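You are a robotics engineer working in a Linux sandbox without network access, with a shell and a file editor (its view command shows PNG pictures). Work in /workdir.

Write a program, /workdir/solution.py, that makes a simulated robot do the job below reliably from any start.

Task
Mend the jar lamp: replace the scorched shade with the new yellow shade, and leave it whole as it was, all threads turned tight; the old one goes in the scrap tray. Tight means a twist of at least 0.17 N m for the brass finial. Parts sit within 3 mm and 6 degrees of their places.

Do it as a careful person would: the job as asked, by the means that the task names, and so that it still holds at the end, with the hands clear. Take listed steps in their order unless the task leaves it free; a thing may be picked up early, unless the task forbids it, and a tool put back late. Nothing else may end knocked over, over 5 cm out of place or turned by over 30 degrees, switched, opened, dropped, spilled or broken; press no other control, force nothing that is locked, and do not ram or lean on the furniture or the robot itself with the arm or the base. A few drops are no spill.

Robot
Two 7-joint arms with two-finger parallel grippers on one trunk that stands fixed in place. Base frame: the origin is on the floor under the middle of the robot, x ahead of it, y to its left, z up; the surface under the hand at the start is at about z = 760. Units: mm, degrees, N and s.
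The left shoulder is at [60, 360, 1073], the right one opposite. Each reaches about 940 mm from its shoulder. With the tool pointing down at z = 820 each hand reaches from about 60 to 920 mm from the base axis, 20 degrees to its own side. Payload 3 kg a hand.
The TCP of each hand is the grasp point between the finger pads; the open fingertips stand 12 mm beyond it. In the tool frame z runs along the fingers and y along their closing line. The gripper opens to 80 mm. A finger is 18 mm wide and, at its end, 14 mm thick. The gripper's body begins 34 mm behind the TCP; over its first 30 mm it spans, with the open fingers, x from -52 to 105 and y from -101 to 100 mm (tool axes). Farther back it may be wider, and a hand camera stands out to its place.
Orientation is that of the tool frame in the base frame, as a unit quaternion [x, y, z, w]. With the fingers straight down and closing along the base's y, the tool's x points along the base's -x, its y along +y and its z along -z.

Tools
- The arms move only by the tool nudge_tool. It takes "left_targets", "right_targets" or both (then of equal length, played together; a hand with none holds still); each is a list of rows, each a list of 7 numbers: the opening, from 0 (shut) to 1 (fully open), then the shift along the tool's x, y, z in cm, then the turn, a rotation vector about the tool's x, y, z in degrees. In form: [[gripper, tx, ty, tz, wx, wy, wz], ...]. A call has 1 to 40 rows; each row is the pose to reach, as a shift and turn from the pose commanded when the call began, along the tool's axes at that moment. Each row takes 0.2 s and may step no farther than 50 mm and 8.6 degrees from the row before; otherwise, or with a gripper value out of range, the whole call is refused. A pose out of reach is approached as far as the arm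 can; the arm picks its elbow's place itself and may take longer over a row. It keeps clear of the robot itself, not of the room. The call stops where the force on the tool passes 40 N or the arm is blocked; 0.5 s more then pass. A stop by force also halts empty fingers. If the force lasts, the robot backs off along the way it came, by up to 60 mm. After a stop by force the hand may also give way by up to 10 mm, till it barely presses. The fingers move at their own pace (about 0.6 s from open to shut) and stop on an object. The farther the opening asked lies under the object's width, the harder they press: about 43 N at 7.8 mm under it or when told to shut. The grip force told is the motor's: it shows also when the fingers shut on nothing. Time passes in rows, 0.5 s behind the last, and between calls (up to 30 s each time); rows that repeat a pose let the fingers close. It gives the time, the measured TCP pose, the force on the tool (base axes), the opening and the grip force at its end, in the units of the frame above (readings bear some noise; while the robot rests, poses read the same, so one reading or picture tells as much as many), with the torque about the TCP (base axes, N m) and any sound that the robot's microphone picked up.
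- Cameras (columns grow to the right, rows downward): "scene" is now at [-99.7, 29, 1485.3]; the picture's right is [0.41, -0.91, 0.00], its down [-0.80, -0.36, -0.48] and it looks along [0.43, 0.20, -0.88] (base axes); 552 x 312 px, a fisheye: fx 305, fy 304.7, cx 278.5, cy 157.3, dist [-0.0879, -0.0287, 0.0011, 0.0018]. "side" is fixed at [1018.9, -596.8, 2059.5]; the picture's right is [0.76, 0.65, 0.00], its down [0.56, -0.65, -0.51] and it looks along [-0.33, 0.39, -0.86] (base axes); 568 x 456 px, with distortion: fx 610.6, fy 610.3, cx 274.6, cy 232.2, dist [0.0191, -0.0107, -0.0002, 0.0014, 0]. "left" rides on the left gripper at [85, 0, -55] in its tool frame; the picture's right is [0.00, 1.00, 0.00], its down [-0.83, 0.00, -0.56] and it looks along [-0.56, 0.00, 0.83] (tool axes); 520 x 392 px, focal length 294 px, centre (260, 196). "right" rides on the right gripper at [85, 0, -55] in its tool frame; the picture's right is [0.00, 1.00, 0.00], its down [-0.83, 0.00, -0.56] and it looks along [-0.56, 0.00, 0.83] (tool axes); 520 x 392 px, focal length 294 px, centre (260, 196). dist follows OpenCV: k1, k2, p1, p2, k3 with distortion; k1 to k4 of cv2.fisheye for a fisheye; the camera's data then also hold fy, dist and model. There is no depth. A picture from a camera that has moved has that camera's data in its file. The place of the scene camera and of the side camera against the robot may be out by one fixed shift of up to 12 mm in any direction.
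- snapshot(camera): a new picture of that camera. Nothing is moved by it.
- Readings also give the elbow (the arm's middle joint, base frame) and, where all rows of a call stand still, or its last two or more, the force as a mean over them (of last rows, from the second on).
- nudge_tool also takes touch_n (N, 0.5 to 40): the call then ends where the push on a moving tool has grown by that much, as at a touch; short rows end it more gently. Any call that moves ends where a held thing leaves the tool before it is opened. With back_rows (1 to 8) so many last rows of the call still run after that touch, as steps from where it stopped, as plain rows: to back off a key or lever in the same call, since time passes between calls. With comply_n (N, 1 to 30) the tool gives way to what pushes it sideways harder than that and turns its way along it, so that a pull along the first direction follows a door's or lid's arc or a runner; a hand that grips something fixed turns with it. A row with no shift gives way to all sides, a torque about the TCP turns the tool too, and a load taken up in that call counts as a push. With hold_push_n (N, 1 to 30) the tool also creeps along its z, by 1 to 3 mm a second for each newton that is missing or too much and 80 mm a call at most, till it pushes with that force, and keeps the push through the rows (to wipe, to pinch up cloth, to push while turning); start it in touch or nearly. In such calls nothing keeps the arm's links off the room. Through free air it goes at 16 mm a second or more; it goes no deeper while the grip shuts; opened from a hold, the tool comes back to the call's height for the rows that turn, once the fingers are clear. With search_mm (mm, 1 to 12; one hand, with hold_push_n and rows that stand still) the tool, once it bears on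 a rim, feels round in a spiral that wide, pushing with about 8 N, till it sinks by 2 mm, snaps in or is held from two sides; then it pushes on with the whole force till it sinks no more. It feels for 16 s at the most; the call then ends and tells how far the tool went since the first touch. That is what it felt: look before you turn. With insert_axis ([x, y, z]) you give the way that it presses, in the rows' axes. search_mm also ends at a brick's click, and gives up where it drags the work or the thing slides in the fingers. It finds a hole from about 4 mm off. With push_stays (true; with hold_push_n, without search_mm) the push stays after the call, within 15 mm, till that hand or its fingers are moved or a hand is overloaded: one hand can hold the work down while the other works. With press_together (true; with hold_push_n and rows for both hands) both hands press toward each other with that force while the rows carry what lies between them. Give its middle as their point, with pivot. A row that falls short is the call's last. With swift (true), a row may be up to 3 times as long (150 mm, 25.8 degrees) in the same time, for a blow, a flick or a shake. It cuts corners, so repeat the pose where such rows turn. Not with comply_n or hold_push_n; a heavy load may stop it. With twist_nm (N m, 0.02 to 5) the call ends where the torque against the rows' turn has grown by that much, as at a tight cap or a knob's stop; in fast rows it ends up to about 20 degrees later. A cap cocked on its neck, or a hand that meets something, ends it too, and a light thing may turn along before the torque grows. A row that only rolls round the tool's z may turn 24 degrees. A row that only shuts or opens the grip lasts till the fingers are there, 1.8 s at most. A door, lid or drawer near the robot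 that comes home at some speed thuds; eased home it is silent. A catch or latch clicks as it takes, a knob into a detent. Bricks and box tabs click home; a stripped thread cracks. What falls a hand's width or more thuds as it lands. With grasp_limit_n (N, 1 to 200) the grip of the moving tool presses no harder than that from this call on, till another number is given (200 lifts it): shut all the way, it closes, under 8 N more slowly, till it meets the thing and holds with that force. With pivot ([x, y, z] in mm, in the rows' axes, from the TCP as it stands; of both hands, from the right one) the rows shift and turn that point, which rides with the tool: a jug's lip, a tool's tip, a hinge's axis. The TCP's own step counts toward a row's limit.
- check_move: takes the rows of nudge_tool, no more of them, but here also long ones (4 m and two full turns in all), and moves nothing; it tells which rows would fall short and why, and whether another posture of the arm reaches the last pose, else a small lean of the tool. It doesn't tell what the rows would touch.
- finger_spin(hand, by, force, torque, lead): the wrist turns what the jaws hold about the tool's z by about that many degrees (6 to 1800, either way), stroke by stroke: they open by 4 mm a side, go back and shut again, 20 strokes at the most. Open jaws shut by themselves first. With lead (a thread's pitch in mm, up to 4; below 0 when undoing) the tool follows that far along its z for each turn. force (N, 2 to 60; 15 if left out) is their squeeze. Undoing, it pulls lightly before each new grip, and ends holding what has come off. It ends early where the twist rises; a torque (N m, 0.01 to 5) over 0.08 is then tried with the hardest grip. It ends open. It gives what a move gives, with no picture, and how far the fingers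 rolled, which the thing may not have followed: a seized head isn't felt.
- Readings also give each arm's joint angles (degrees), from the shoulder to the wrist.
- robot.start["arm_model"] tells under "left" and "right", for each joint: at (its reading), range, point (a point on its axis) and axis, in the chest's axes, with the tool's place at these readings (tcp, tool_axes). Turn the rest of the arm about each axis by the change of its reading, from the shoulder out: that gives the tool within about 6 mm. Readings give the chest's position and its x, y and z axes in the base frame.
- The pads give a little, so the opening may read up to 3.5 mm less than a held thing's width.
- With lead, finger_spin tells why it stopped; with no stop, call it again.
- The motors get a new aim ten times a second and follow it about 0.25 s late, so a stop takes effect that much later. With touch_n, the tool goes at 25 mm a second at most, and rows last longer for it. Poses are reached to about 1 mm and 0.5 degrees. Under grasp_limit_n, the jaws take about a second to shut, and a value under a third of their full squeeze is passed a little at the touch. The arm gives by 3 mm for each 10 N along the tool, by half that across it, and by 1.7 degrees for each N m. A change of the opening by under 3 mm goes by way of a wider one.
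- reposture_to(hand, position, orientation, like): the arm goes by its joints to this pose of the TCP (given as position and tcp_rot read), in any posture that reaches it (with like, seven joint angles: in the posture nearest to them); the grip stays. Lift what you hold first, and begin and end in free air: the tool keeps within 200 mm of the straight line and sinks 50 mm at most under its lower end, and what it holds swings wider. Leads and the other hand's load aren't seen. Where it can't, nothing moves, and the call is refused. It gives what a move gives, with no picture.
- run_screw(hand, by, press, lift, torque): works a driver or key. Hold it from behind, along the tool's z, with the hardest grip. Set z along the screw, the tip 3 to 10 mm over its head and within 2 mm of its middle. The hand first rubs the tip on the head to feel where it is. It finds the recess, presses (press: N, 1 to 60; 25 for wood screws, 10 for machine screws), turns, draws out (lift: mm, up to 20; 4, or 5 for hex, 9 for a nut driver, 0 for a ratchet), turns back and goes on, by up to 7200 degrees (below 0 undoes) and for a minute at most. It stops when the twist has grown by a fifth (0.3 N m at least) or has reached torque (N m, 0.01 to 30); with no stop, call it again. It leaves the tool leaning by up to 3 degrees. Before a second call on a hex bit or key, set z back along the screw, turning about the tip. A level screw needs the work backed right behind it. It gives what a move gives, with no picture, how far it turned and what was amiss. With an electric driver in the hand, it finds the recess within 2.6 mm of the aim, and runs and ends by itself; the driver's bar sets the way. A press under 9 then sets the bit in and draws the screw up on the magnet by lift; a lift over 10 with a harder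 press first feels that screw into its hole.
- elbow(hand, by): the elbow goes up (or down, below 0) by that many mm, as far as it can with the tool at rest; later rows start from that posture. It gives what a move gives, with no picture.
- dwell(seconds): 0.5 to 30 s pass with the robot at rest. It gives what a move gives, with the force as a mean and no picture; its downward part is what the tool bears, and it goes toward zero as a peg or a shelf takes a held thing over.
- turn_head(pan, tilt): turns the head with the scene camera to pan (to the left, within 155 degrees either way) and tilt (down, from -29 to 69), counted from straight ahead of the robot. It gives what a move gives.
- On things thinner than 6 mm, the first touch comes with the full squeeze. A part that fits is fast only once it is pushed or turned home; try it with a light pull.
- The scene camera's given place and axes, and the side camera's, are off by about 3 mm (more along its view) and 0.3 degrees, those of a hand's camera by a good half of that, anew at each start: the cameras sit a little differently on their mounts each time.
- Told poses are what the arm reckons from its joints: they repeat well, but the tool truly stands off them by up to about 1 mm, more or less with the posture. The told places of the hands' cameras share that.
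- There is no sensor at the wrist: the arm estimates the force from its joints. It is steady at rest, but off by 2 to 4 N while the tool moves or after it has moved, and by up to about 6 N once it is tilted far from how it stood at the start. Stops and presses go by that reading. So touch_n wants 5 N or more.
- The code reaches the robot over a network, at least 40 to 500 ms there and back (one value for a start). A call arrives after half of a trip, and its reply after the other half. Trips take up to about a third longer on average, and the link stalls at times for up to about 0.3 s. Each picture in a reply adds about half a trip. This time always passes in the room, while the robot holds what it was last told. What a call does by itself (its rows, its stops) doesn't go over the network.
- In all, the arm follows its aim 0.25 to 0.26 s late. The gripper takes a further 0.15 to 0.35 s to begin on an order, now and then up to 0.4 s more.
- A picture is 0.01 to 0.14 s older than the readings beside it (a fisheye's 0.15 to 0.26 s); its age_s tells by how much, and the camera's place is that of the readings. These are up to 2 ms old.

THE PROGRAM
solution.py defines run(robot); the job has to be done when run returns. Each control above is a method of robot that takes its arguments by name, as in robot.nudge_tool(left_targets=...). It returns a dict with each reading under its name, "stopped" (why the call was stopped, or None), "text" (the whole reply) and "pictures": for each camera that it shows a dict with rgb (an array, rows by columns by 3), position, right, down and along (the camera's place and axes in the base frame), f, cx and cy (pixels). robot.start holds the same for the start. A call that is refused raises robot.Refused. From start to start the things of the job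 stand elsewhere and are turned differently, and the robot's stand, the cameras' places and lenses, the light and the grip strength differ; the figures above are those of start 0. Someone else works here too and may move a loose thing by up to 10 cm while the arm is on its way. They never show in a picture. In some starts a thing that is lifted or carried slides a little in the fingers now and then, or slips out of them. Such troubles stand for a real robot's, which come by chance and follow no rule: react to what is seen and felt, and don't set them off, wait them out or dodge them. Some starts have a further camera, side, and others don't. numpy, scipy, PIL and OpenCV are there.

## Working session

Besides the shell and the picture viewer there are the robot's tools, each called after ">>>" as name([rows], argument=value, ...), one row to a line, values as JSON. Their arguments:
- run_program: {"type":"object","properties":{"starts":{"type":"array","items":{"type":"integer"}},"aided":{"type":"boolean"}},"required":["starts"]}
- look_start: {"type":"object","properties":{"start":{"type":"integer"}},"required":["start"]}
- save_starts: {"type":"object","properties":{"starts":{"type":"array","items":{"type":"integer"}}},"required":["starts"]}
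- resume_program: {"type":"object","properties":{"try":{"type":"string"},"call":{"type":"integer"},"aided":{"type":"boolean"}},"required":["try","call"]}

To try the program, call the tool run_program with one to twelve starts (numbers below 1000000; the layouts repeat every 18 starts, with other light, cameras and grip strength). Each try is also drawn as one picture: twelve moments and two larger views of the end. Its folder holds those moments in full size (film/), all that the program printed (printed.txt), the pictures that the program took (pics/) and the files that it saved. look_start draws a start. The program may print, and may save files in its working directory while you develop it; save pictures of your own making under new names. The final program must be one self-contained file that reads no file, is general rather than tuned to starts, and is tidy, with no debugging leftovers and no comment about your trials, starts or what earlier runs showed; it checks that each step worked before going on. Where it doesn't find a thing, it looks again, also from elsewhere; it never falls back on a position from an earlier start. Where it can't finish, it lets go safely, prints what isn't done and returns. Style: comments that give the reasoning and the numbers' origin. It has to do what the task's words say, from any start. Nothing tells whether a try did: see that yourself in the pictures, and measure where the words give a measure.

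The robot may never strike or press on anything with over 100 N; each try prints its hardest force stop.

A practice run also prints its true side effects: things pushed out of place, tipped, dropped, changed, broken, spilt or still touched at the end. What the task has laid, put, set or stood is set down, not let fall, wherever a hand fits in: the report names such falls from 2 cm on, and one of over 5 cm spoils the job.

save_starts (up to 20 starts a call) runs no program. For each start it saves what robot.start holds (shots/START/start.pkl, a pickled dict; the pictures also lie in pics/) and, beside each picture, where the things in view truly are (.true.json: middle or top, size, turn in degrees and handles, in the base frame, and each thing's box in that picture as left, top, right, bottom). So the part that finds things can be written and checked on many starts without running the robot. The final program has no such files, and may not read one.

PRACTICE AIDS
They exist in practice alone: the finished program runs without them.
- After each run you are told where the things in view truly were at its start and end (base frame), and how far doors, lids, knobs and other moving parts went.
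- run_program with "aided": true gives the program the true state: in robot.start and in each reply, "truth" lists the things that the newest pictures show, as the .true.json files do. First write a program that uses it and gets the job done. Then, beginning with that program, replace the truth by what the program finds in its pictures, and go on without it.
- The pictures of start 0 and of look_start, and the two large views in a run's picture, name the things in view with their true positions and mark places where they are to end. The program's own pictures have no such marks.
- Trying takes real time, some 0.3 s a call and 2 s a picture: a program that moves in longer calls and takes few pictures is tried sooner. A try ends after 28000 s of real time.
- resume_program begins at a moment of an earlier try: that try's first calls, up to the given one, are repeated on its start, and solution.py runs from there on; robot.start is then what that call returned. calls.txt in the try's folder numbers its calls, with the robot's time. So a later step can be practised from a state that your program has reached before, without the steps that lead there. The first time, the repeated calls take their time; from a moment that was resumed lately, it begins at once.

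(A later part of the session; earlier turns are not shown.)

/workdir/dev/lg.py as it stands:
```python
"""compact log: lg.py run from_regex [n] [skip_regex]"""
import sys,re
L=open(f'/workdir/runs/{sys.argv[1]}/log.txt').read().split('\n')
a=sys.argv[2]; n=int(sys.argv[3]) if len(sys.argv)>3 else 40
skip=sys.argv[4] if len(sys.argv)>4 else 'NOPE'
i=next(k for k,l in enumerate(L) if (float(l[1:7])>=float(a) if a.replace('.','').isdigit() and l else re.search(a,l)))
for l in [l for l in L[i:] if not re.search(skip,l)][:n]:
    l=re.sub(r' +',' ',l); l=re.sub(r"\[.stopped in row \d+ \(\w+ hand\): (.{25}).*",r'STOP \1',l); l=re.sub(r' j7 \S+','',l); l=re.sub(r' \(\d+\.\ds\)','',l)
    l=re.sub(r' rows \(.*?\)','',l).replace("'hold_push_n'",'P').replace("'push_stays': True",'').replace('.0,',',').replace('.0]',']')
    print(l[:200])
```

```bash
cd /workdir && python3 dev/lg.py 031_start312 'FAULT' 45 '>> see_held|find_finial_on|free_spot' | cut -c1-230; echo; python3 dev/lg.py 031_start322 '>> fasten_finial' 150 'snapshot|#|>> see_held|settle_shade|find_finial_on|free_spot|!! (fetch|bring|fasten)|>> (fit_new|put_down|recover|bring|fetch|spot|inspect)' | cut -c1-200
```

```text
[ 276.9] FAULT scorched shade (538,42.4,1040.1) 2 6
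[ 279.8] #167 r 6 -> (570.3,-74.3,1039.7) yaw 126.0 tilt 0.3 F (-0.6,0,-0.8) Tz 0.0 w 22.6 0.2 
[ 279.8] TRUTH scorched shade ([589, -17, 890], -172, 66)
[ 281.6] #168 dwell F (-0.4,-0.7,-0.5) T (0.11,-0.09,0.01)
[ 283.1] #169 r 1 -> (570.3,-74.2,1039.5) yaw 126.3 tilt 0.2 F (-0.5,-0.8,-0.6) Tz -0.02 w 0.0 31.5 
[ 284.4] !! stand_shade Setback the scorched shade has left the fingers
[ 284.4] !! scrap_old_shade Setback the scorched shade has left the fingers
[ 284.4] >> recover
[ 284.4] >> put_down
[ 285.7] #171 r 1 -> (570.3,-74.2,1039.5) yaw 126.3 tilt 0.2 F (-0.8,-0.7,-0.2) Tz -0.09 w 22.1 0.1 
[ 285.7] >> search_shade right scorched shade
[ 287.3] #172 r 4 -> (636.5,-164.6,1120.6) yaw 126.3 tilt 0.3 F (-0.3,-0.6,-0.3) Tz -0.03 w 22.1 0.0 
[ 288.3] #173 r 1 -> (636.9,-165.4,1120.1) yaw 126.3 tilt 0.4 F (-0.2,-0.6,1.0) Tz -0.15 w 22.1 0.0 
[ 289.8] #175 snapshot right view 26
[ 289.8] >> spot_shade scorched shade
[ 289.8] settle_shade -0.01 (596.2,-107.6,1052.0) yaw 6.4 tilt 1.1
[ 289.8] find_fallen_shades 0.59 (547.4,239.8,850.7) yaw -28.6 tilt 0.0 | 0.58 (547.3,240.9,850.0) yaw -28.8 tilt 0.0 | 0.56 (546.4,245.2,846.8) yaw 28.4 tilt 0.7
[ 289.8] find_shades 0.31 (601,-55.7,925.8) yaw 41.8 tilt 0.0 | 0.22 (591.9,-43.7,922.9) yaw 2.7 tilt 0.0 | 0.18 (633.1,-270.8,938.8) yaw -49.9 tilt 0.0
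[ 289.8] find_shades 0.59 (547.4,239.8,850.7) yaw -28.6 tilt 0.0 | 0.58 (547.3,240.9,850.0) yaw -28.8 tilt 0.0 | 0.56 (547.2,243.1,848.4) yaw 29.2 tilt 0.0
[ 299.7] #176 r 17 -> (419.6,-399.9,1198.4) yaw -0.1 tilt 0.3 F (0.2,-0.4,-0.3) Tz -0.04 w 22.1 0.0 
[ 301.7] #177 l 6 -> (450.7,209.7,1269.0) yaw 0.1 tilt 0.2 F (1.3,2.5,2.0) Tz 0.08 w 39.8 0.0 
[ 302.7] #178 l 1 -> (450.1,209.9,1270.8) yaw 0.1 tilt 0.3 F (0.5,0.4,2.1) Tz 0.1 w 39.8 0.1 
[ 304.1] #180 snapshot left view 27
[ 304.1] >> spot_shade scorched shade
[ 304.1] settle_shade 0.05 (593,-96.4,1064.7) yaw 4.1 tilt 1.3
[ 304.1] find_fallen_shades 0.73 (547.2,238.9,854.7) yaw -27.2 tilt 3.2 | 0.73 (547.4,238.9,854.6) yaw -27.3 tilt 3.2 | 0.73 (547.4,238.9,854.6) yaw -27.3 tilt 3.2
[ 304.1] find_shades 0.29 (518.4,229.2,907.7) yaw -36.6 tilt 0.0 | 0.24 (803.4,-305.3,932.5) yaw 37.4 tilt 0.0 | 0.18 (530.5,-131.4,937.0) yaw 3.8 tilt 0.0
[ 304.1] find_shades 0.73 (542,237.8,858.3) yaw -24.1 tilt 0.0 | 0.26 (533.9,234.6,819.4) yaw -12.4 tilt 0.0 | 0.16 (920.7,-405.2,832.5) yaw 3.3 tilt 0.0
[ 311.8] #181 l 6 -> (419.5,400,1199.9) yaw -0.1 tilt 0.0 F (-1.5,-0.3,3.0) Tz 0.04 w 39.8 0.0 
[ 313.8] #182 r 6 -> (450.1,-209.1,1268.5) yaw 0.1 tilt 0.7 F (-0.8,-1.1,0.3) Tz -0.02 w 22.1 0.0 
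[ 314.9] #183 r 1 -> (449.8,-210.1,1270.4) yaw 0.2 tilt 0.3 F (-0.3,-0.1,-0.3) Tz -0.05 w 22.1 0.1 
[ 316.2] #185 snapshot right view 28
[ 316.2] >> spot_shade scorched shade
[ 316.2] settle_shade -0.06 (589.6,-110.7,1060.4) yaw 7.2 tilt 0.7
[ 316.2] find_fallen_shades 0.37 (832.4,-115.3,878.8) yaw 42.5 tilt 39.5 | 0.29 (1010.8,60.5,884.6) yaw 27.4 tilt 52.1 | 0.29 (1010.8,60.5,884.6) yaw 27.4 tilt 52.1
[ 316.2] find_shades 0.22 (469.5,110.8,942.4) yaw -9.2 tilt 0.0 | -0.05 (467.6,125.5,920.4) yaw 59.0 tilt 0.0 | -0.06 (642.3,-612.1,932.1) yaw 53.1 tilt 0.0
[ 316.2] find_shades 0.28 (520.8,192.1,833.1) yaw 1.8 tilt 0.0 | 0.22 (929,-104.4,836.1) yaw -15.2 tilt 0.0 | -0.02 (718.1,-692.7,846.5) yaw -56.8 tilt 0.0
[ 323.9] #186 r 6 -> (419.1,-400.1,1199.1) yaw -0.2 tilt 0.6 F (-0.6,0.2,-0.1) Tz -0.02 w 22.1 0.2 
[ 325.6] #187 l 5 -> (520.1,330.1,1270.7) yaw -30.4 tilt 0.0 F (-0.9,0.7,1.5) Tz 0.01 w 39.8 0.0 
[ 326.7] #188 l 1 -> (520.2,330,1270.2) yaw -29.7 tilt 0.0 F (-0.4,0.8,1.5) Tz 0.0 w 39.8 0.1 
[ 328.1] #190 snapshot left view 29
[ 328.1] >> spot_shade scorched shade
[ 328.1] settle_shade 0.14 (588.4,-90.9,1068.0) yaw 7.0 tilt 2.7
[ 328.1] find_fallen_shades 0.77 (546.1,238.1,856.5) yaw -28.7 tilt 3.0 | 0.77 (546.1,238.1,856.5) yaw -28.7 tilt 3.0 | 0.77 (546.2,238.2,856.4) yaw -28.6 tilt 2.9
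[ 328.1] find_shades 0.34 (774.7,-379.1,944.6) yaw 33.7 tilt 0.0 | 0.31 (534.5,265.6,915.7) yaw -27.7 tilt 0.0 | 0.16 (709.5,-393.6,944.6) yaw -9.0 tilt 0.0

[ 361.9] >> fasten_finial
[ 364.1] >> pick_finial
[ 364.1] >> look_for_finial 
[ 368.9] find_finial 0.75 (714.4,170.2,760.0) yaw 1.2 tilt 0.0 | 0.66 (713.5,177.3,790.8) yaw 115.9 tilt 143.0 | 0.62 (716.3,171.5,793.8) yaw 110.8 tilt 161.0
[ 380.4] settle_finial 0.72 (714.5,170.1,760.0) yaw 2.0 tilt 0.0
[ 385.8] TRUTH brass finial ([714, 170, 814], 79, 0)
[ 385.8] >> set_finial_on_stud left
[ 387.8] TRUTH brass finial ([714, 170, 972], 79, 0)
[ 387.8] FAULT finial (713.9,169.8,979.3) 14 18
[ 392] TRUTH yellow shade ([611, 40, 891], -26, 4)
[ 392] TRUTH brass finial ([748, 127, 773], -126, 91)
[ 393.6] TRUTH yellow shade ([612, 42, 890], -26, 0)
[ 393.6] TRUTH brass finial ([803, 237, 772], -38, 91)
[ 393.6] TRUTH tucking tool ([838, 220, 765], -67, 0)
[ 396.3] !! set_finial_on_stud Setback the finial has left the fingers
[ 398.5] >> fasten_finial
[ 401.4] >> pick_finial
[ 401.4] >> look_for_finial 
[ 410.5] find_finial 0.29 (422.3,55.3,772.2) yaw 175.4 tilt 90.0 | 0.23 (430.9,64.6,790.8) yaw 143.9 tilt 143.0 | 0.22 (427.8,56.4,790.8) yaw 177.3 tilt 143.0
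[ 422.1] find_finial 0.40 (1066.7,275.8,772.3) yaw -61.1 tilt 90.0 | 0.40 (1069,276.9,772.3) yaw -57.7 tilt 90.0 | 0.36 (1071.5,278.7,772.3) yaw 118.9 tilt 90.0
[ 432.2] find_finial 0.64 (650.3,-261.2,760.0) yaw -1.0 tilt 0.0 | 0.54 (646.9,-254.9,790.8) yaw 147.4 tilt 143.0 | 0.53 (645.6,-270,790.8) yaw -149.2 tilt 143.0
[ 442] find_finial 0.30 (786.8,228.3,772.2) yaw -150.4 tilt 90.0 | 0.30 (720.3,2.2,772.2) yaw 144.0 tilt 90.0 | 0.28 (723.1,1.5,772.2) yaw -159.0 tilt 90.0
[ 451.9] find_finial 0.66 (640.7,-242.3,760.0) yaw 0.6 tilt 0.0 | 0.61 (639.3,-244.6,793.8) yaw -153.7 tilt 161.0 | 0.58 (639.9,-237.1,793.8) yaw 147.5 tilt 161.0
[ 451.9] >> look_for_finial 
[ 460.7] TRUTH lampshade kit box ([1137, 229, 914], -52, 0)
[ 462.8] find_finial 0.40 (819.3,231.4,772.2) yaw -39.2 tilt 90.0 | 0.32 (793.9,241.2,760.0) yaw -2.4 tilt 0.0 | 0.25 (820.9,239,772.2) yaw -9.6 tilt 90.0
[ 472.7] find_finial 0.42 (794.2,243.1,772.3) yaw 16.1 tilt 90.0 | 0.42 (794.1,243,772.3) yaw 20.9 tilt 90.0 | 0.40 (794.6,242.2,772.2) yaw 26.4 tilt 90.0
[ 482.4] find_finial 0.63 (652.4,-267.2,760.0) yaw 0.5 tilt 0.0 | 0.55 (647.6,-267.3,790.8) yaw 169.6 tilt 143.0 | 0.55 (649.8,-261.8,790.8) yaw 143.8 tilt 143.0
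[ 482.4] >> look_for_finial 
[ 497] find_finial 0.06 (437.7,179.8,790.8) yaw 132.2 tilt 143.0 | 0.06 (525.6,161.2,772.2) yaw -110.2 tilt 90.0 | 0.05 (350.3,-25,760.0) yaw 0.3 tilt 0.0
[ 497] >> look_for_finial 
[ 507.6] find_finial 0.22 (591.6,-197.6,760.0) yaw 0.4 tilt 0.0 | 0.22 (591.6,-197.6,760.0) yaw 0.4 tilt 0.0 | 0.20 (575.4,-298.6,793.8) yaw -133.8 tilt 161.0
[ 507.6] >> look_for_finial 
[ 518.2] find_finial 0.53 (815.9,225.3,772.2) yaw -64.5 tilt 90.0 | 0.47 (825.5,236.8,772.3) yaw 155.6 tilt 90.0 | 0.46 (798.1,253,772.2) yaw 1.5 tilt 90.0
[ 518.2] >> look_for_finial 
[ 530.1] find_finial 0.34 (791.9,236.3,760.0) yaw -1.3 tilt 0.0 | 0.30 (813.1,257,772.2) yaw 61.8 tilt 90.0 | 0.29 (796.5,230.7,772.2) yaw -131.0 tilt 90.0
[ 530.1] >> look_for_finial 
[ 544.1] find_finial 0.56 (821.6,242.4,772.2) yaw 4.6 tilt 90.0 | 0.52 (821.3,244.1,772.2) yaw -169.1 tilt 90.0 | 0.46 (819.6,233.4,772.2) yaw 159.1 tilt 90.0
[ 544.1] !! inspect_finial Hidden the finial is nowhere in sight
[ 544.1] !! pick_finial Hidden the finial is nowhere in sight
[ 544.1] >> rescue_finial
[ 544.1] >> pick_finial
[ 544.1] >> look_for_finial 
[ 559.9] find_finial 0.23 (419.7,53,772.3) yaw -158.2 tilt 90.0 | 0.22 (429,64.5,790.8) yaw 145.8 tilt 143.0 | 0.20 (441.4,64.6,793.8) yaw 98.1 tilt 161.0
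[ 572.8] find_finial 0.44 (1068.8,277.9,772.3) yaw 109.3 tilt 90.0 | 0.43 (1070.5,279,772.2) yaw 115.3 tilt 90.0 | 0.41 (1066.7,276.4,772.3) yaw -61.5 tilt 90.0
[ 572.8] >> look_for_finial 
[ 583.7] find_finial 0.34 (819.3,232.6,772.2) yaw -50.6 tilt 90.0 | 0.23 (796.8,241.7,760.0) yaw 1.0 tilt 0.0 | 0.19 (797,252.9,790.8) yaw 102.8 tilt 143.0
[ 597.8] find_finial 0.67 (648.9,-259.9,760.0) yaw -0.2 tilt 0.0 | 0.57 (647.5,-254.9,790.8) yaw 133.3 tilt 143.0 | 0.57 (651.8,-265.9,793.8) yaw -149.4 tilt 161.0
[ 609.5] find_finial 0.32 (791.1,248.2,772.3) yaw 13.9 tilt 90.0 | 0.32 (827.3,238.1,772.3) yaw -156.9 tilt 90.0 | 0.30 (714.9,6.1,772.2) yaw -58.1 tilt 90.0
[ 621.2] find_finial 0.61 (640.7,-244.2,760.0) yaw 0.5 tilt 0.0 | 0.59 (638.9,-244.8,793.8) yaw -155.0 tilt 161.0 | 0.56 (643.3,-248.7,793.8) yaw -105.0 tilt 161.0
[ 621.2] >> look_for_finial 
[ 629.5] TRUTH water bowl ([800, -724, 783], -90, 0)
[ 629.5] TRUTH glue brush ([822, -621, 764], 10, 0)
[ 629.5] TRUTH sponge ([930, -725, 776], None, None)
[ 629.5] TRUTH glue dish ([860, -470, 777], -90, 0)
[ 629.5] TRUTH crumpled backing paper ([1035, -635, 769], -90, 0)
[ 629.5] TRUTH brush jar ([1100, -700, 805], -90, 0)
[ 630.6] TRUTH nozzle cap ([1112, -373, 868], -152, 0)
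[ 630.6] TRUTH glue nozzle ([1112, -373, 856], -152, 0)
[ 631.7] find_finial -0.21 (877.3,-693.4,760.0) yaw -0.6 tilt 0.0 | -0.25 (883.9,-686.8,790.8) yaw 143.5 tilt 143.0 | -0.28 (890,-685.6,772.3) yaw 14.5 tilt 90.0
[ 631.7] >> look_for_finial 
[ 641.6] TRUTH nozzle cap ([1022, 243, 934], -63, 0)
[ 641.6] TRUTH glue nozzle ([1022, 243, 919], -63, 0)
[ 643.8] find_finial 0.37 (818.9,231.6,772.2) yaw 12.1 tilt 90.0 | 0.36 (792.3,241.1,760.0) yaw 2.1 tilt 0.0 | 0.24 (795.4,225.8,790.8) yaw -102.7 tilt 143.0
[ 655.8] find_finial 0.39 (803.2,233.4,772.3) yaw -42.4 tilt 90.0 | 0.37 (792.4,239,772.2) yaw 24.3 tilt 90.0 | 0.32 (700.9,11.9,772.2) yaw 125.2 tilt 90.0
[ 666.7] find_finial 0.60 (652.3,-267.1,760.0) yaw -0.1 tilt 0.0 | 0.57 (648.1,-267.2,790.8) yaw 166.9 tilt 143.0 | 0.52 (651.4,-262.3,790.8) yaw 128.3 tilt 143.0
[ 666.7] >> look_for_finial 
[ 682.4] find_finial 0.34 (347.7,-19.1,760.0) yaw 0.4 tilt 0.0 | 0.06 (445.9,171.1,793.8) yaw 112.6 tilt 161.0 | 0.05 (516.5,162.4,772.3) yaw -166.2 tilt 90.0
[ 682.4] >> look_for_finial 
[ 694.2] find_finial 0.20 (591.1,-201.2,760.0) yaw -0.2 tilt 0.0 | 0.18 (572.9,-302.8,793.8) yaw -138.1 tilt 161.0 | 0.16 (574,-298.1,793.8) yaw -21.6 tilt 161.0
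[ 694.2] >> look_for_finial 
[ 705.9] find_finial 0.19 (749.1,162.7,772.3) yaw 45.4 tilt 90.0 | 0.16 (778,180.7,772.3) yaw 159.7 tilt 90.0 | 0.14 (822.2,182.7,772.3) yaw 20.6 tilt 90.0
[ 705.9] >> look_for_finial 
[ 720.8] find_finial 0.54 (821.2,242.5,772.2) yaw 2.4 tilt 90.0 | 0.49 (819.8,234.1,772.3) yaw 162.5 tilt 90.0 | 0.46 (820.2,246.3,772.2) yaw 175.6 tilt 90.0
[ 720.8] !! inspect_finial Hidden the finial is nowhere in sight
[ 720.8] !! pick_finial Hidden the finial is nowhere in sight
[ 720.8] >> set_aside yellow shade
[ 720.8] spots (630,280) (630,335) (630,390) (665,435) (680,250) (595,435) (580,305) (685,380)
[ 736.2] >> pick_shade left yellow shade 
[ 752.6] TRUTH yellow shade ([612, 42, 911], -26, 0)
[ 754.6] TRUTH yellow shade ([612, 42, 1003], -26, 0)
[ 755.7] TRUTH yellow shade ([612, 42, 1002], -26, 0)
[ 755.7] held (-45.3,0,7.8) yaw -0.1 tilt 0.3
[ 755.7] >> stand_shade left 
[ 760.5] TRUTH yellow shade ([631, 280, 1004], 90, 1)
[ 762.3] TRUTH yellow shade ([631, 281, 861], 90, 1)
[ 763.4] TRUTH yellow shade ([630, 281, 861], 90, 1)
[ 763.4] held (-45.4,0,7.7) yaw -0.1 tilt 0.2
[ 763.4] >> lower_shade left 
[ 768.5] TRUTH yellow shade ([630, 280, 805], 90, 0)
[ 769.5] held (-45.5,-0,7.7) yaw -0.2 tilt 0.2
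[ 769.5] >> release left 
[ 772.6] >> pick_finial
[ 772.6] >> look_for_finial 
[ 779.2] find_finial 0.06 (584,1.6,772.3) yaw -118.6 tilt 90.0 | 0.05 (597.8,37.1,772.3) yaw -137.9 tilt 90.0 | 0.02 (572,16.1,772.3) yaw -127.2 tilt 90.0
[ 790.7] find_finial 0.65 (661.2,288.9,760.0) yaw 0.1 tilt 0.0 | 0.57 (658.8,279.3,790.8) yaw -130.8 tilt 143.0 | 0.54 (656.6,294.2,790.8) yaw 150.7 tilt 143.0
[ 800.6] find_finial 0.66 (650,-260.6,760.0) yaw 0.6 tilt 0.0 | 0.58 (651.3,-268.1,793.8) yaw -142.5 tilt 161.0 | 0.57 (647.7,-255.2,790.8) yaw 134.5 tilt 143.0
[ 810] find_finial 0.50 (648.5,271,760.0) yaw 1.7 tilt 0.0 | 0.50 (615.6,342.2,772.3) yaw -86.3 tilt 90.0 | 0.48 (622.9,345.6,772.2) yaw -7.7 tilt 90.0
[ 819.6] find_finial 0.66 (640.6,-241.8,760.0) yaw -0.2 tilt 0.0 | 0.65 (648.9,347.7,760.0) yaw -0.5 tilt 0.0 | 0.64 (639.4,-244.8,793.8) yaw -155.1 tilt 161.0
[ 819.6] >> look_for_finial 
[ 830.9] find_finial 0.43 (791.8,240.6,760.0) yaw 2.3 tilt 0.0 | 0.42 (819,231.8,772.2) yaw 138.7 tilt 90.0 | 0.29 (820.4,236.3,772.2) yaw 58.5 tilt 90.0
[ 839.3] settle_finial 0.17 (787.4,233.4,760.0) yaw 0.8 tilt 0.0
[ 839.3] !! pick_finial Setback the finial has been moved
[ 839.3] !! rescue_finial Setback the finial has been moved
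[ 842.7] >> fasten_finial
[ 842.7] >> rescue_finial
[ 842.7] >> pick_finial
[ 842.7] >> look_for_finial 
[ 845.7] find_finial 0.45 (790.9,237.2,760.0) yaw -0.4 tilt 0.0 | 0.41 (819.5,232.1,772.3) yaw 61.6 tilt 90.0 | 0.33 (1069.5,286.2,793.8) yaw -8.3 tilt 161.0
[ 852.8] settle_finial 0.15 (786.8,232.9,760.0) yaw 1.7 tilt 0.0
[ 852.8] !! pick_finial Setback the finial has been moved
[ 852.8] !! rescue_finial Setback the finial has been moved
[ 852.8] !! fit_new_shade Setback the finial has been moved
[ 856.1] >> fasten_finial
[ 856.1] >> rescue_finial
[ 856.1] >> pick_finial
[ 856.1] >> look_for_finial 
[ 859] find_finial 0.38 (819.3,231.8,772.2) yaw 168.8 tilt 90.0 | 0.30 (1049.8,286.1,772.2) yaw -173.9 tilt 90.0 | 0.29 (1079.9,290.4,790.8) yaw 20.1 tilt 143.0
[ 869.1] find_finial 0.55 (661.3,285.1,760.0) yaw -0.5 tilt 0.0 | 0.54 (656.8,294.6,790.8) yaw 151.2 tilt 143.0 | 0.52 (660.2,279.7,790.8) yaw -128.4 tilt 143.0
[ 878.9] find_finial 0.63 (649.9,-261,760.0) yaw -0.2 tilt 0.0 | 0.54 (645,-269.5,790.8) yaw -155.9 tilt 143.0 | 0.53 (652,-267.9,793.8) yaw -146.6 tilt 161.0
[ 888.3] find_finial 0.49 (623.7,346,772.2) yaw -140.2 tilt 90.0 | 0.46 (612.9,343.1,772.3) yaw -100.7 tilt 90.0 | 0.46 (649.2,266.5,760.0) yaw -0.3 tilt 0.0
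[ 897.3] find_finial 0.65 (648.1,347.6,760.0) yaw -0.5 tilt 0.0 | 0.60 (639.9,-241.5,760.0) yaw 0.2 tilt 0.0 | 0.55 (639.1,-245.1,793.8) yaw -153.6 tilt 161.0
[ 897.3] >> look_for_finial 
[ 909] find_finial 0.44 (791.9,241.4,760.0) yaw 2.1 tilt 0.0 | 0.42 (818.9,231.6,772.2) yaw 144.3 tilt 90.0 | 0.41 (1083.7,274.4,772.3) yaw 172.6 tilt 90.0
[ 917.5] settle_finial 0.17 (798.4,240.4,760.0) yaw -1.0 tilt 0.0
[ 917.5] !! pick_finial Setback the finial has been moved
[ 917.5] !! rescue_finial Setback the finial has been moved
[ 917.5] !! fit_new_shade Setback the finial has been moved
[ 920.9] >> fasten_finial
[ 920.9] >> rescue_finial
[ 920.9] >> pick_finial
[ 920.9] >> look_for_finial 
[ 924] find_finial 0.36 (819.6,231.9,772.2) yaw -19.3 tilt 90.0 | 0.36 (1071.6,287.4,793.8) yaw 20.4 tilt 161.0 | 0.35 (1077,288.5,790.8) yaw 16.6 tilt 143.0
[ 934.4] find_finial 0.63 (660.7,289.8,760.0) yaw 0.3 tilt 0.0 | 0.51 (683.5,304.5,772.3) yaw -132.0 tilt 90.0 | 0.51 (656.2,294.7,790.8) yaw 152.0 tilt 143.0
[ 944.8] find_finial 0.63 (650.1,-260.4,760.0) yaw 1.1 tilt 0.0 | 0.58 (650.4,-267.7,793.8) yaw -145.4 tilt 161.0 | 0.55 (647.5,-255.1,790.8) yaw 135.5 tilt 143.0
[ 954.5] find_finial 0.49 (622.6,345.3,772.3) yaw -110.6 tilt 90.0 | 0.44 (613.1,344.6,772.3) yaw -141.2 tilt 90.0 | 0.44 (637.3,345.5,772.2) yaw -149.9 tilt 90.0
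[ 964.1] find_finial 0.67 (648.7,347.4,760.0) yaw -0.6 tilt 0.0 | 0.63 (640,-241.9,760.0) yaw 0.1 tilt 0.0 | 0.59 (639.4,-245.2,793.8) yaw -153.1 tilt 161.0
[ 973.8] find_finial 0.55 (657.7,300.5,790.8) yaw 159.4 tilt 143.0 | 0.55 (664.2,285.3,790.8) yaw -112.5 tilt 143.0 | 0.53 (657,299.1,790.8) yaw 167.9 tilt 143.0
[ 983.4] find_finial 0.62 (651.9,-266.7,760.0) yaw -0.5 tilt 0.0 | 0.57 (648.1,-267.1,790.8) yaw 167.1 tilt 143.0 | 0.53 (706.1,105.7,790.8) yaw -97.2 tilt 143.0
[ 983.4] >> look_for_finial 
[ 995.8] find_finial 0.18 (560.8,24.5,790.8) yaw -141.4 tilt 143.0 | 0.17 (577,44.3,790.8) yaw 96.4 tilt 143.0 | 0.17 (545.2,-6.8,772.3) yaw -16.1 tilt 90.0
[ 995.8] >> look_for_finial 
[1004.2] find_finial 0.08 (581.6,-2.8,790.8) yaw -105.4 tilt 143.0 | 0.07 (603.2,-31.1,772.2) yaw 179.3 tilt 90.0 | 0.07 (581,-3.5,790.8) yaw -105.9 tilt 143.0
[1004.2] >> look_for_finial 
[1014.4] find_finial 0.10 (657.1,25,790.8) yaw -34.0 tilt 143.0 | 0.09 (639.4,44.5,790.8) yaw 103.3 tilt 143.0 | 0.09 (657.4,24.8,790.8) yaw -34.0 tilt 143.0
[1014.4] >> look_for_finial 
[1027.1] find_finial 0.37 (811.3,254.1,772.2) yaw 84.8 tilt 90.0 | 0.35 (812.5,252.5,772.2) yaw -88.3 tilt 90.0 | 0.24 (798.9,246.8,772.2) yaw 138.9 tilt 90.0
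[1027.1] !! inspect_finial Hidden the finial is nowhere in sight
[1027.1] !! pick_finial Hidden the finial is nowhere in sight
[1027.1] >> set_aside yellow shade
```

```bash
cd /workdir && cat build.sh && wc -l src/*.py && cat src/a_head.py
```

```text
#!/bin/bash
cd /workdir
if [ "$1" = dev ]; then cat src/[a-z]_*.py > solution.py; else cat src/[a-y]_*.py > solution.py; fi
python3 -c "import ast;ast.parse(open('solution.py').read())" && wc -l solution.py; python3 -m pyflakes solution.py 2>/dev/null
exit 0
  137 src/a_head.py
  532 src/b_vision.py
  246 src/c_arm.py
  865 src/d_job.py
   87 src/z_debug.py
 1867 total
"""Mend the jar lamp: finial off, scorched shade to the tray, yellow shade on, finial tight.

Everything is found with the two hand cameras by fitting the outlines of the parts to the edges
in a picture. Every step begins with empty hands and a look, and ends with a look that checks it,
so a step that meets trouble (a thing moved, slid or slipped) can simply be begun again.

Lengths are in mm, angles in degrees, forces in N and torques in N m, all in the base frame.
"""
from dataclasses import dataclass
from functools import partial
from itertools import chain, product
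from typing import NamedTuple

import cv2
import numpy as np
from scipy.spatial.transform import Rotation

# ---- The parts. Sizes are measured from pictures; only the table's height is given by the task.
TABLE = 760.0
SHADE_RADIUS, SHADE_HEIGHT = 71.0, 90.0
RIM_WIRE = 1.7                      # radius of the bound wire that forms either rim
SPOKE_WIRE = 1.5                    # radius of the three spokes
SPOKE_ENDS = ((12.0, -8.4), (69.3, -2.9))   # (radius, height under the top) at hub and at rim
HUB_RADIUS, HUB_HOLE = 12.2, 3.5
HUB_TOP, HUB_BOTTOM = -8.6, -10.2   # under the shade's top
SADDLE_THICKNESS = 3.0              # the disc on the harp that the hub lies on; as wide as the hub
STUD_RADIUS, STUD_HEIGHT = 3.2, 14.0
LAMP_STEPS = ((54.0, 45.0), (40.0, 60.0), (32.0, 179.0))    # (radius, top): jar, shoulder, harp
NECK_PROFILE = ((8.0, 0.0), (8.0, 15.4))    # the finial, as (radius, height over its base)
HEAD_PROFILE = ((12.25, 15.4), (12.25, 29.3), (7.0, 33.3), (1.0, 35.4))
HEAD_WIDTH = 24.0                   # across the twelve flats
HEAD_GRIP = 25.0                    # TCP over the finial's base: the pads cover its flats
BORE_RADIUS = 3.9
FINIAL_MIDDLE = 20.0                # its centre of mass, from those profiles
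FALLEN_TILTS = (90.0, 143.0, 161.0)         # it also rests on a flat, or on a facet of its dome
THREAD_PITCH, THREAD_TURNS = 1.0, 6.0
TRAY_HALF, TRAY_WALL, TRAY_HEIGHT, TRAY_FLOOR = 100.0, 5.0, 40.0, 4.0

# Heights of a shade's top where it can stand, and of the saddle.
ON_TABLE = TABLE + SHADE_HEIGHT
IN_TRAY = ON_TABLE + TRAY_FLOOR
ON_LAMP = TABLE + 175.0
SADDLE = ON_LAMP + HUB_BOTTOM

UP = np.array([0.0, 0.0, 1.0])


class Setback(Exception):
    """Something went wrong that a fresh attempt at the step may mend."""


class Hidden(Setback):
    """The loose finial cannot be seen, or cannot be got at."""


class GiveUp(Exception):
    """The job cannot go on."""


def best_first(choices):
    """Tuples that begin with a merit, in its order."""
    return sorted(choices, key=lambda choice: -choice[0])


# ---- Geometry

def unit(v):
    return v / np.maximum(np.linalg.norm(v, axis=-1, keepdims=True), 1e-9)


def wrap(angle, period=360.0):
    return (angle + period / 2) % period - period / 2


def turn(vector):
    return Rotation.from_rotvec(vector, degrees=True).as_matrix()


def turn_vector(matrix):
    return Rotation.from_matrix(matrix).as_rotvec(degrees=True)


def about_z(angle):
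    return turn(angle * UP)


def heading(v):
    return float(np.degrees(np.arctan2(v[1], v[0])))


def apart(a, b):
    """Distance in plan."""
    return np.linalg.norm(np.asarray(a)[..., :2] - np.asarray(b)[..., :2], axis=-1)


def at_height(p, z):
    return np.array([p[0], p[1], z])


def box(xs, ys, zs):
    return np.stack(np.meshgrid(xs, ys, zs, indexing='ij'), -1).reshape(-1, 3).astype(float)


def square_grid(half, step, heights=(0.0,)):
    ticks = np.arange(-half, half + 1e-6, step)
    return box(ticks, ticks, heights)


class Pose(NamedTuple):
    """A frame: origin p, axes as the columns of R."""
    p: np.ndarray
    R: np.ndarray

    def __matmul__(self, other):
        return Pose(self.p + self.R @ other.p, self.R @ other.R)

    def inverse(self):
        return Pose(-self.R.T @ self.p, self.R.T)

    def place(self, points):
        return np.asarray(points) @ self.R.T + self.p

    def shifted(self, by):
        return Pose(self.p + by, self.R)

    @property
    def yaw(self):
        return heading(self.R[:, 0])

    @property
    def tilt(self):
        return float(np.degrees(np.arccos(np.clip(self.R[2, 2], -1, 1))))


def upright(p, yaw=0.0):
    return Pose(np.array(p, float), about_z(yaw))
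```

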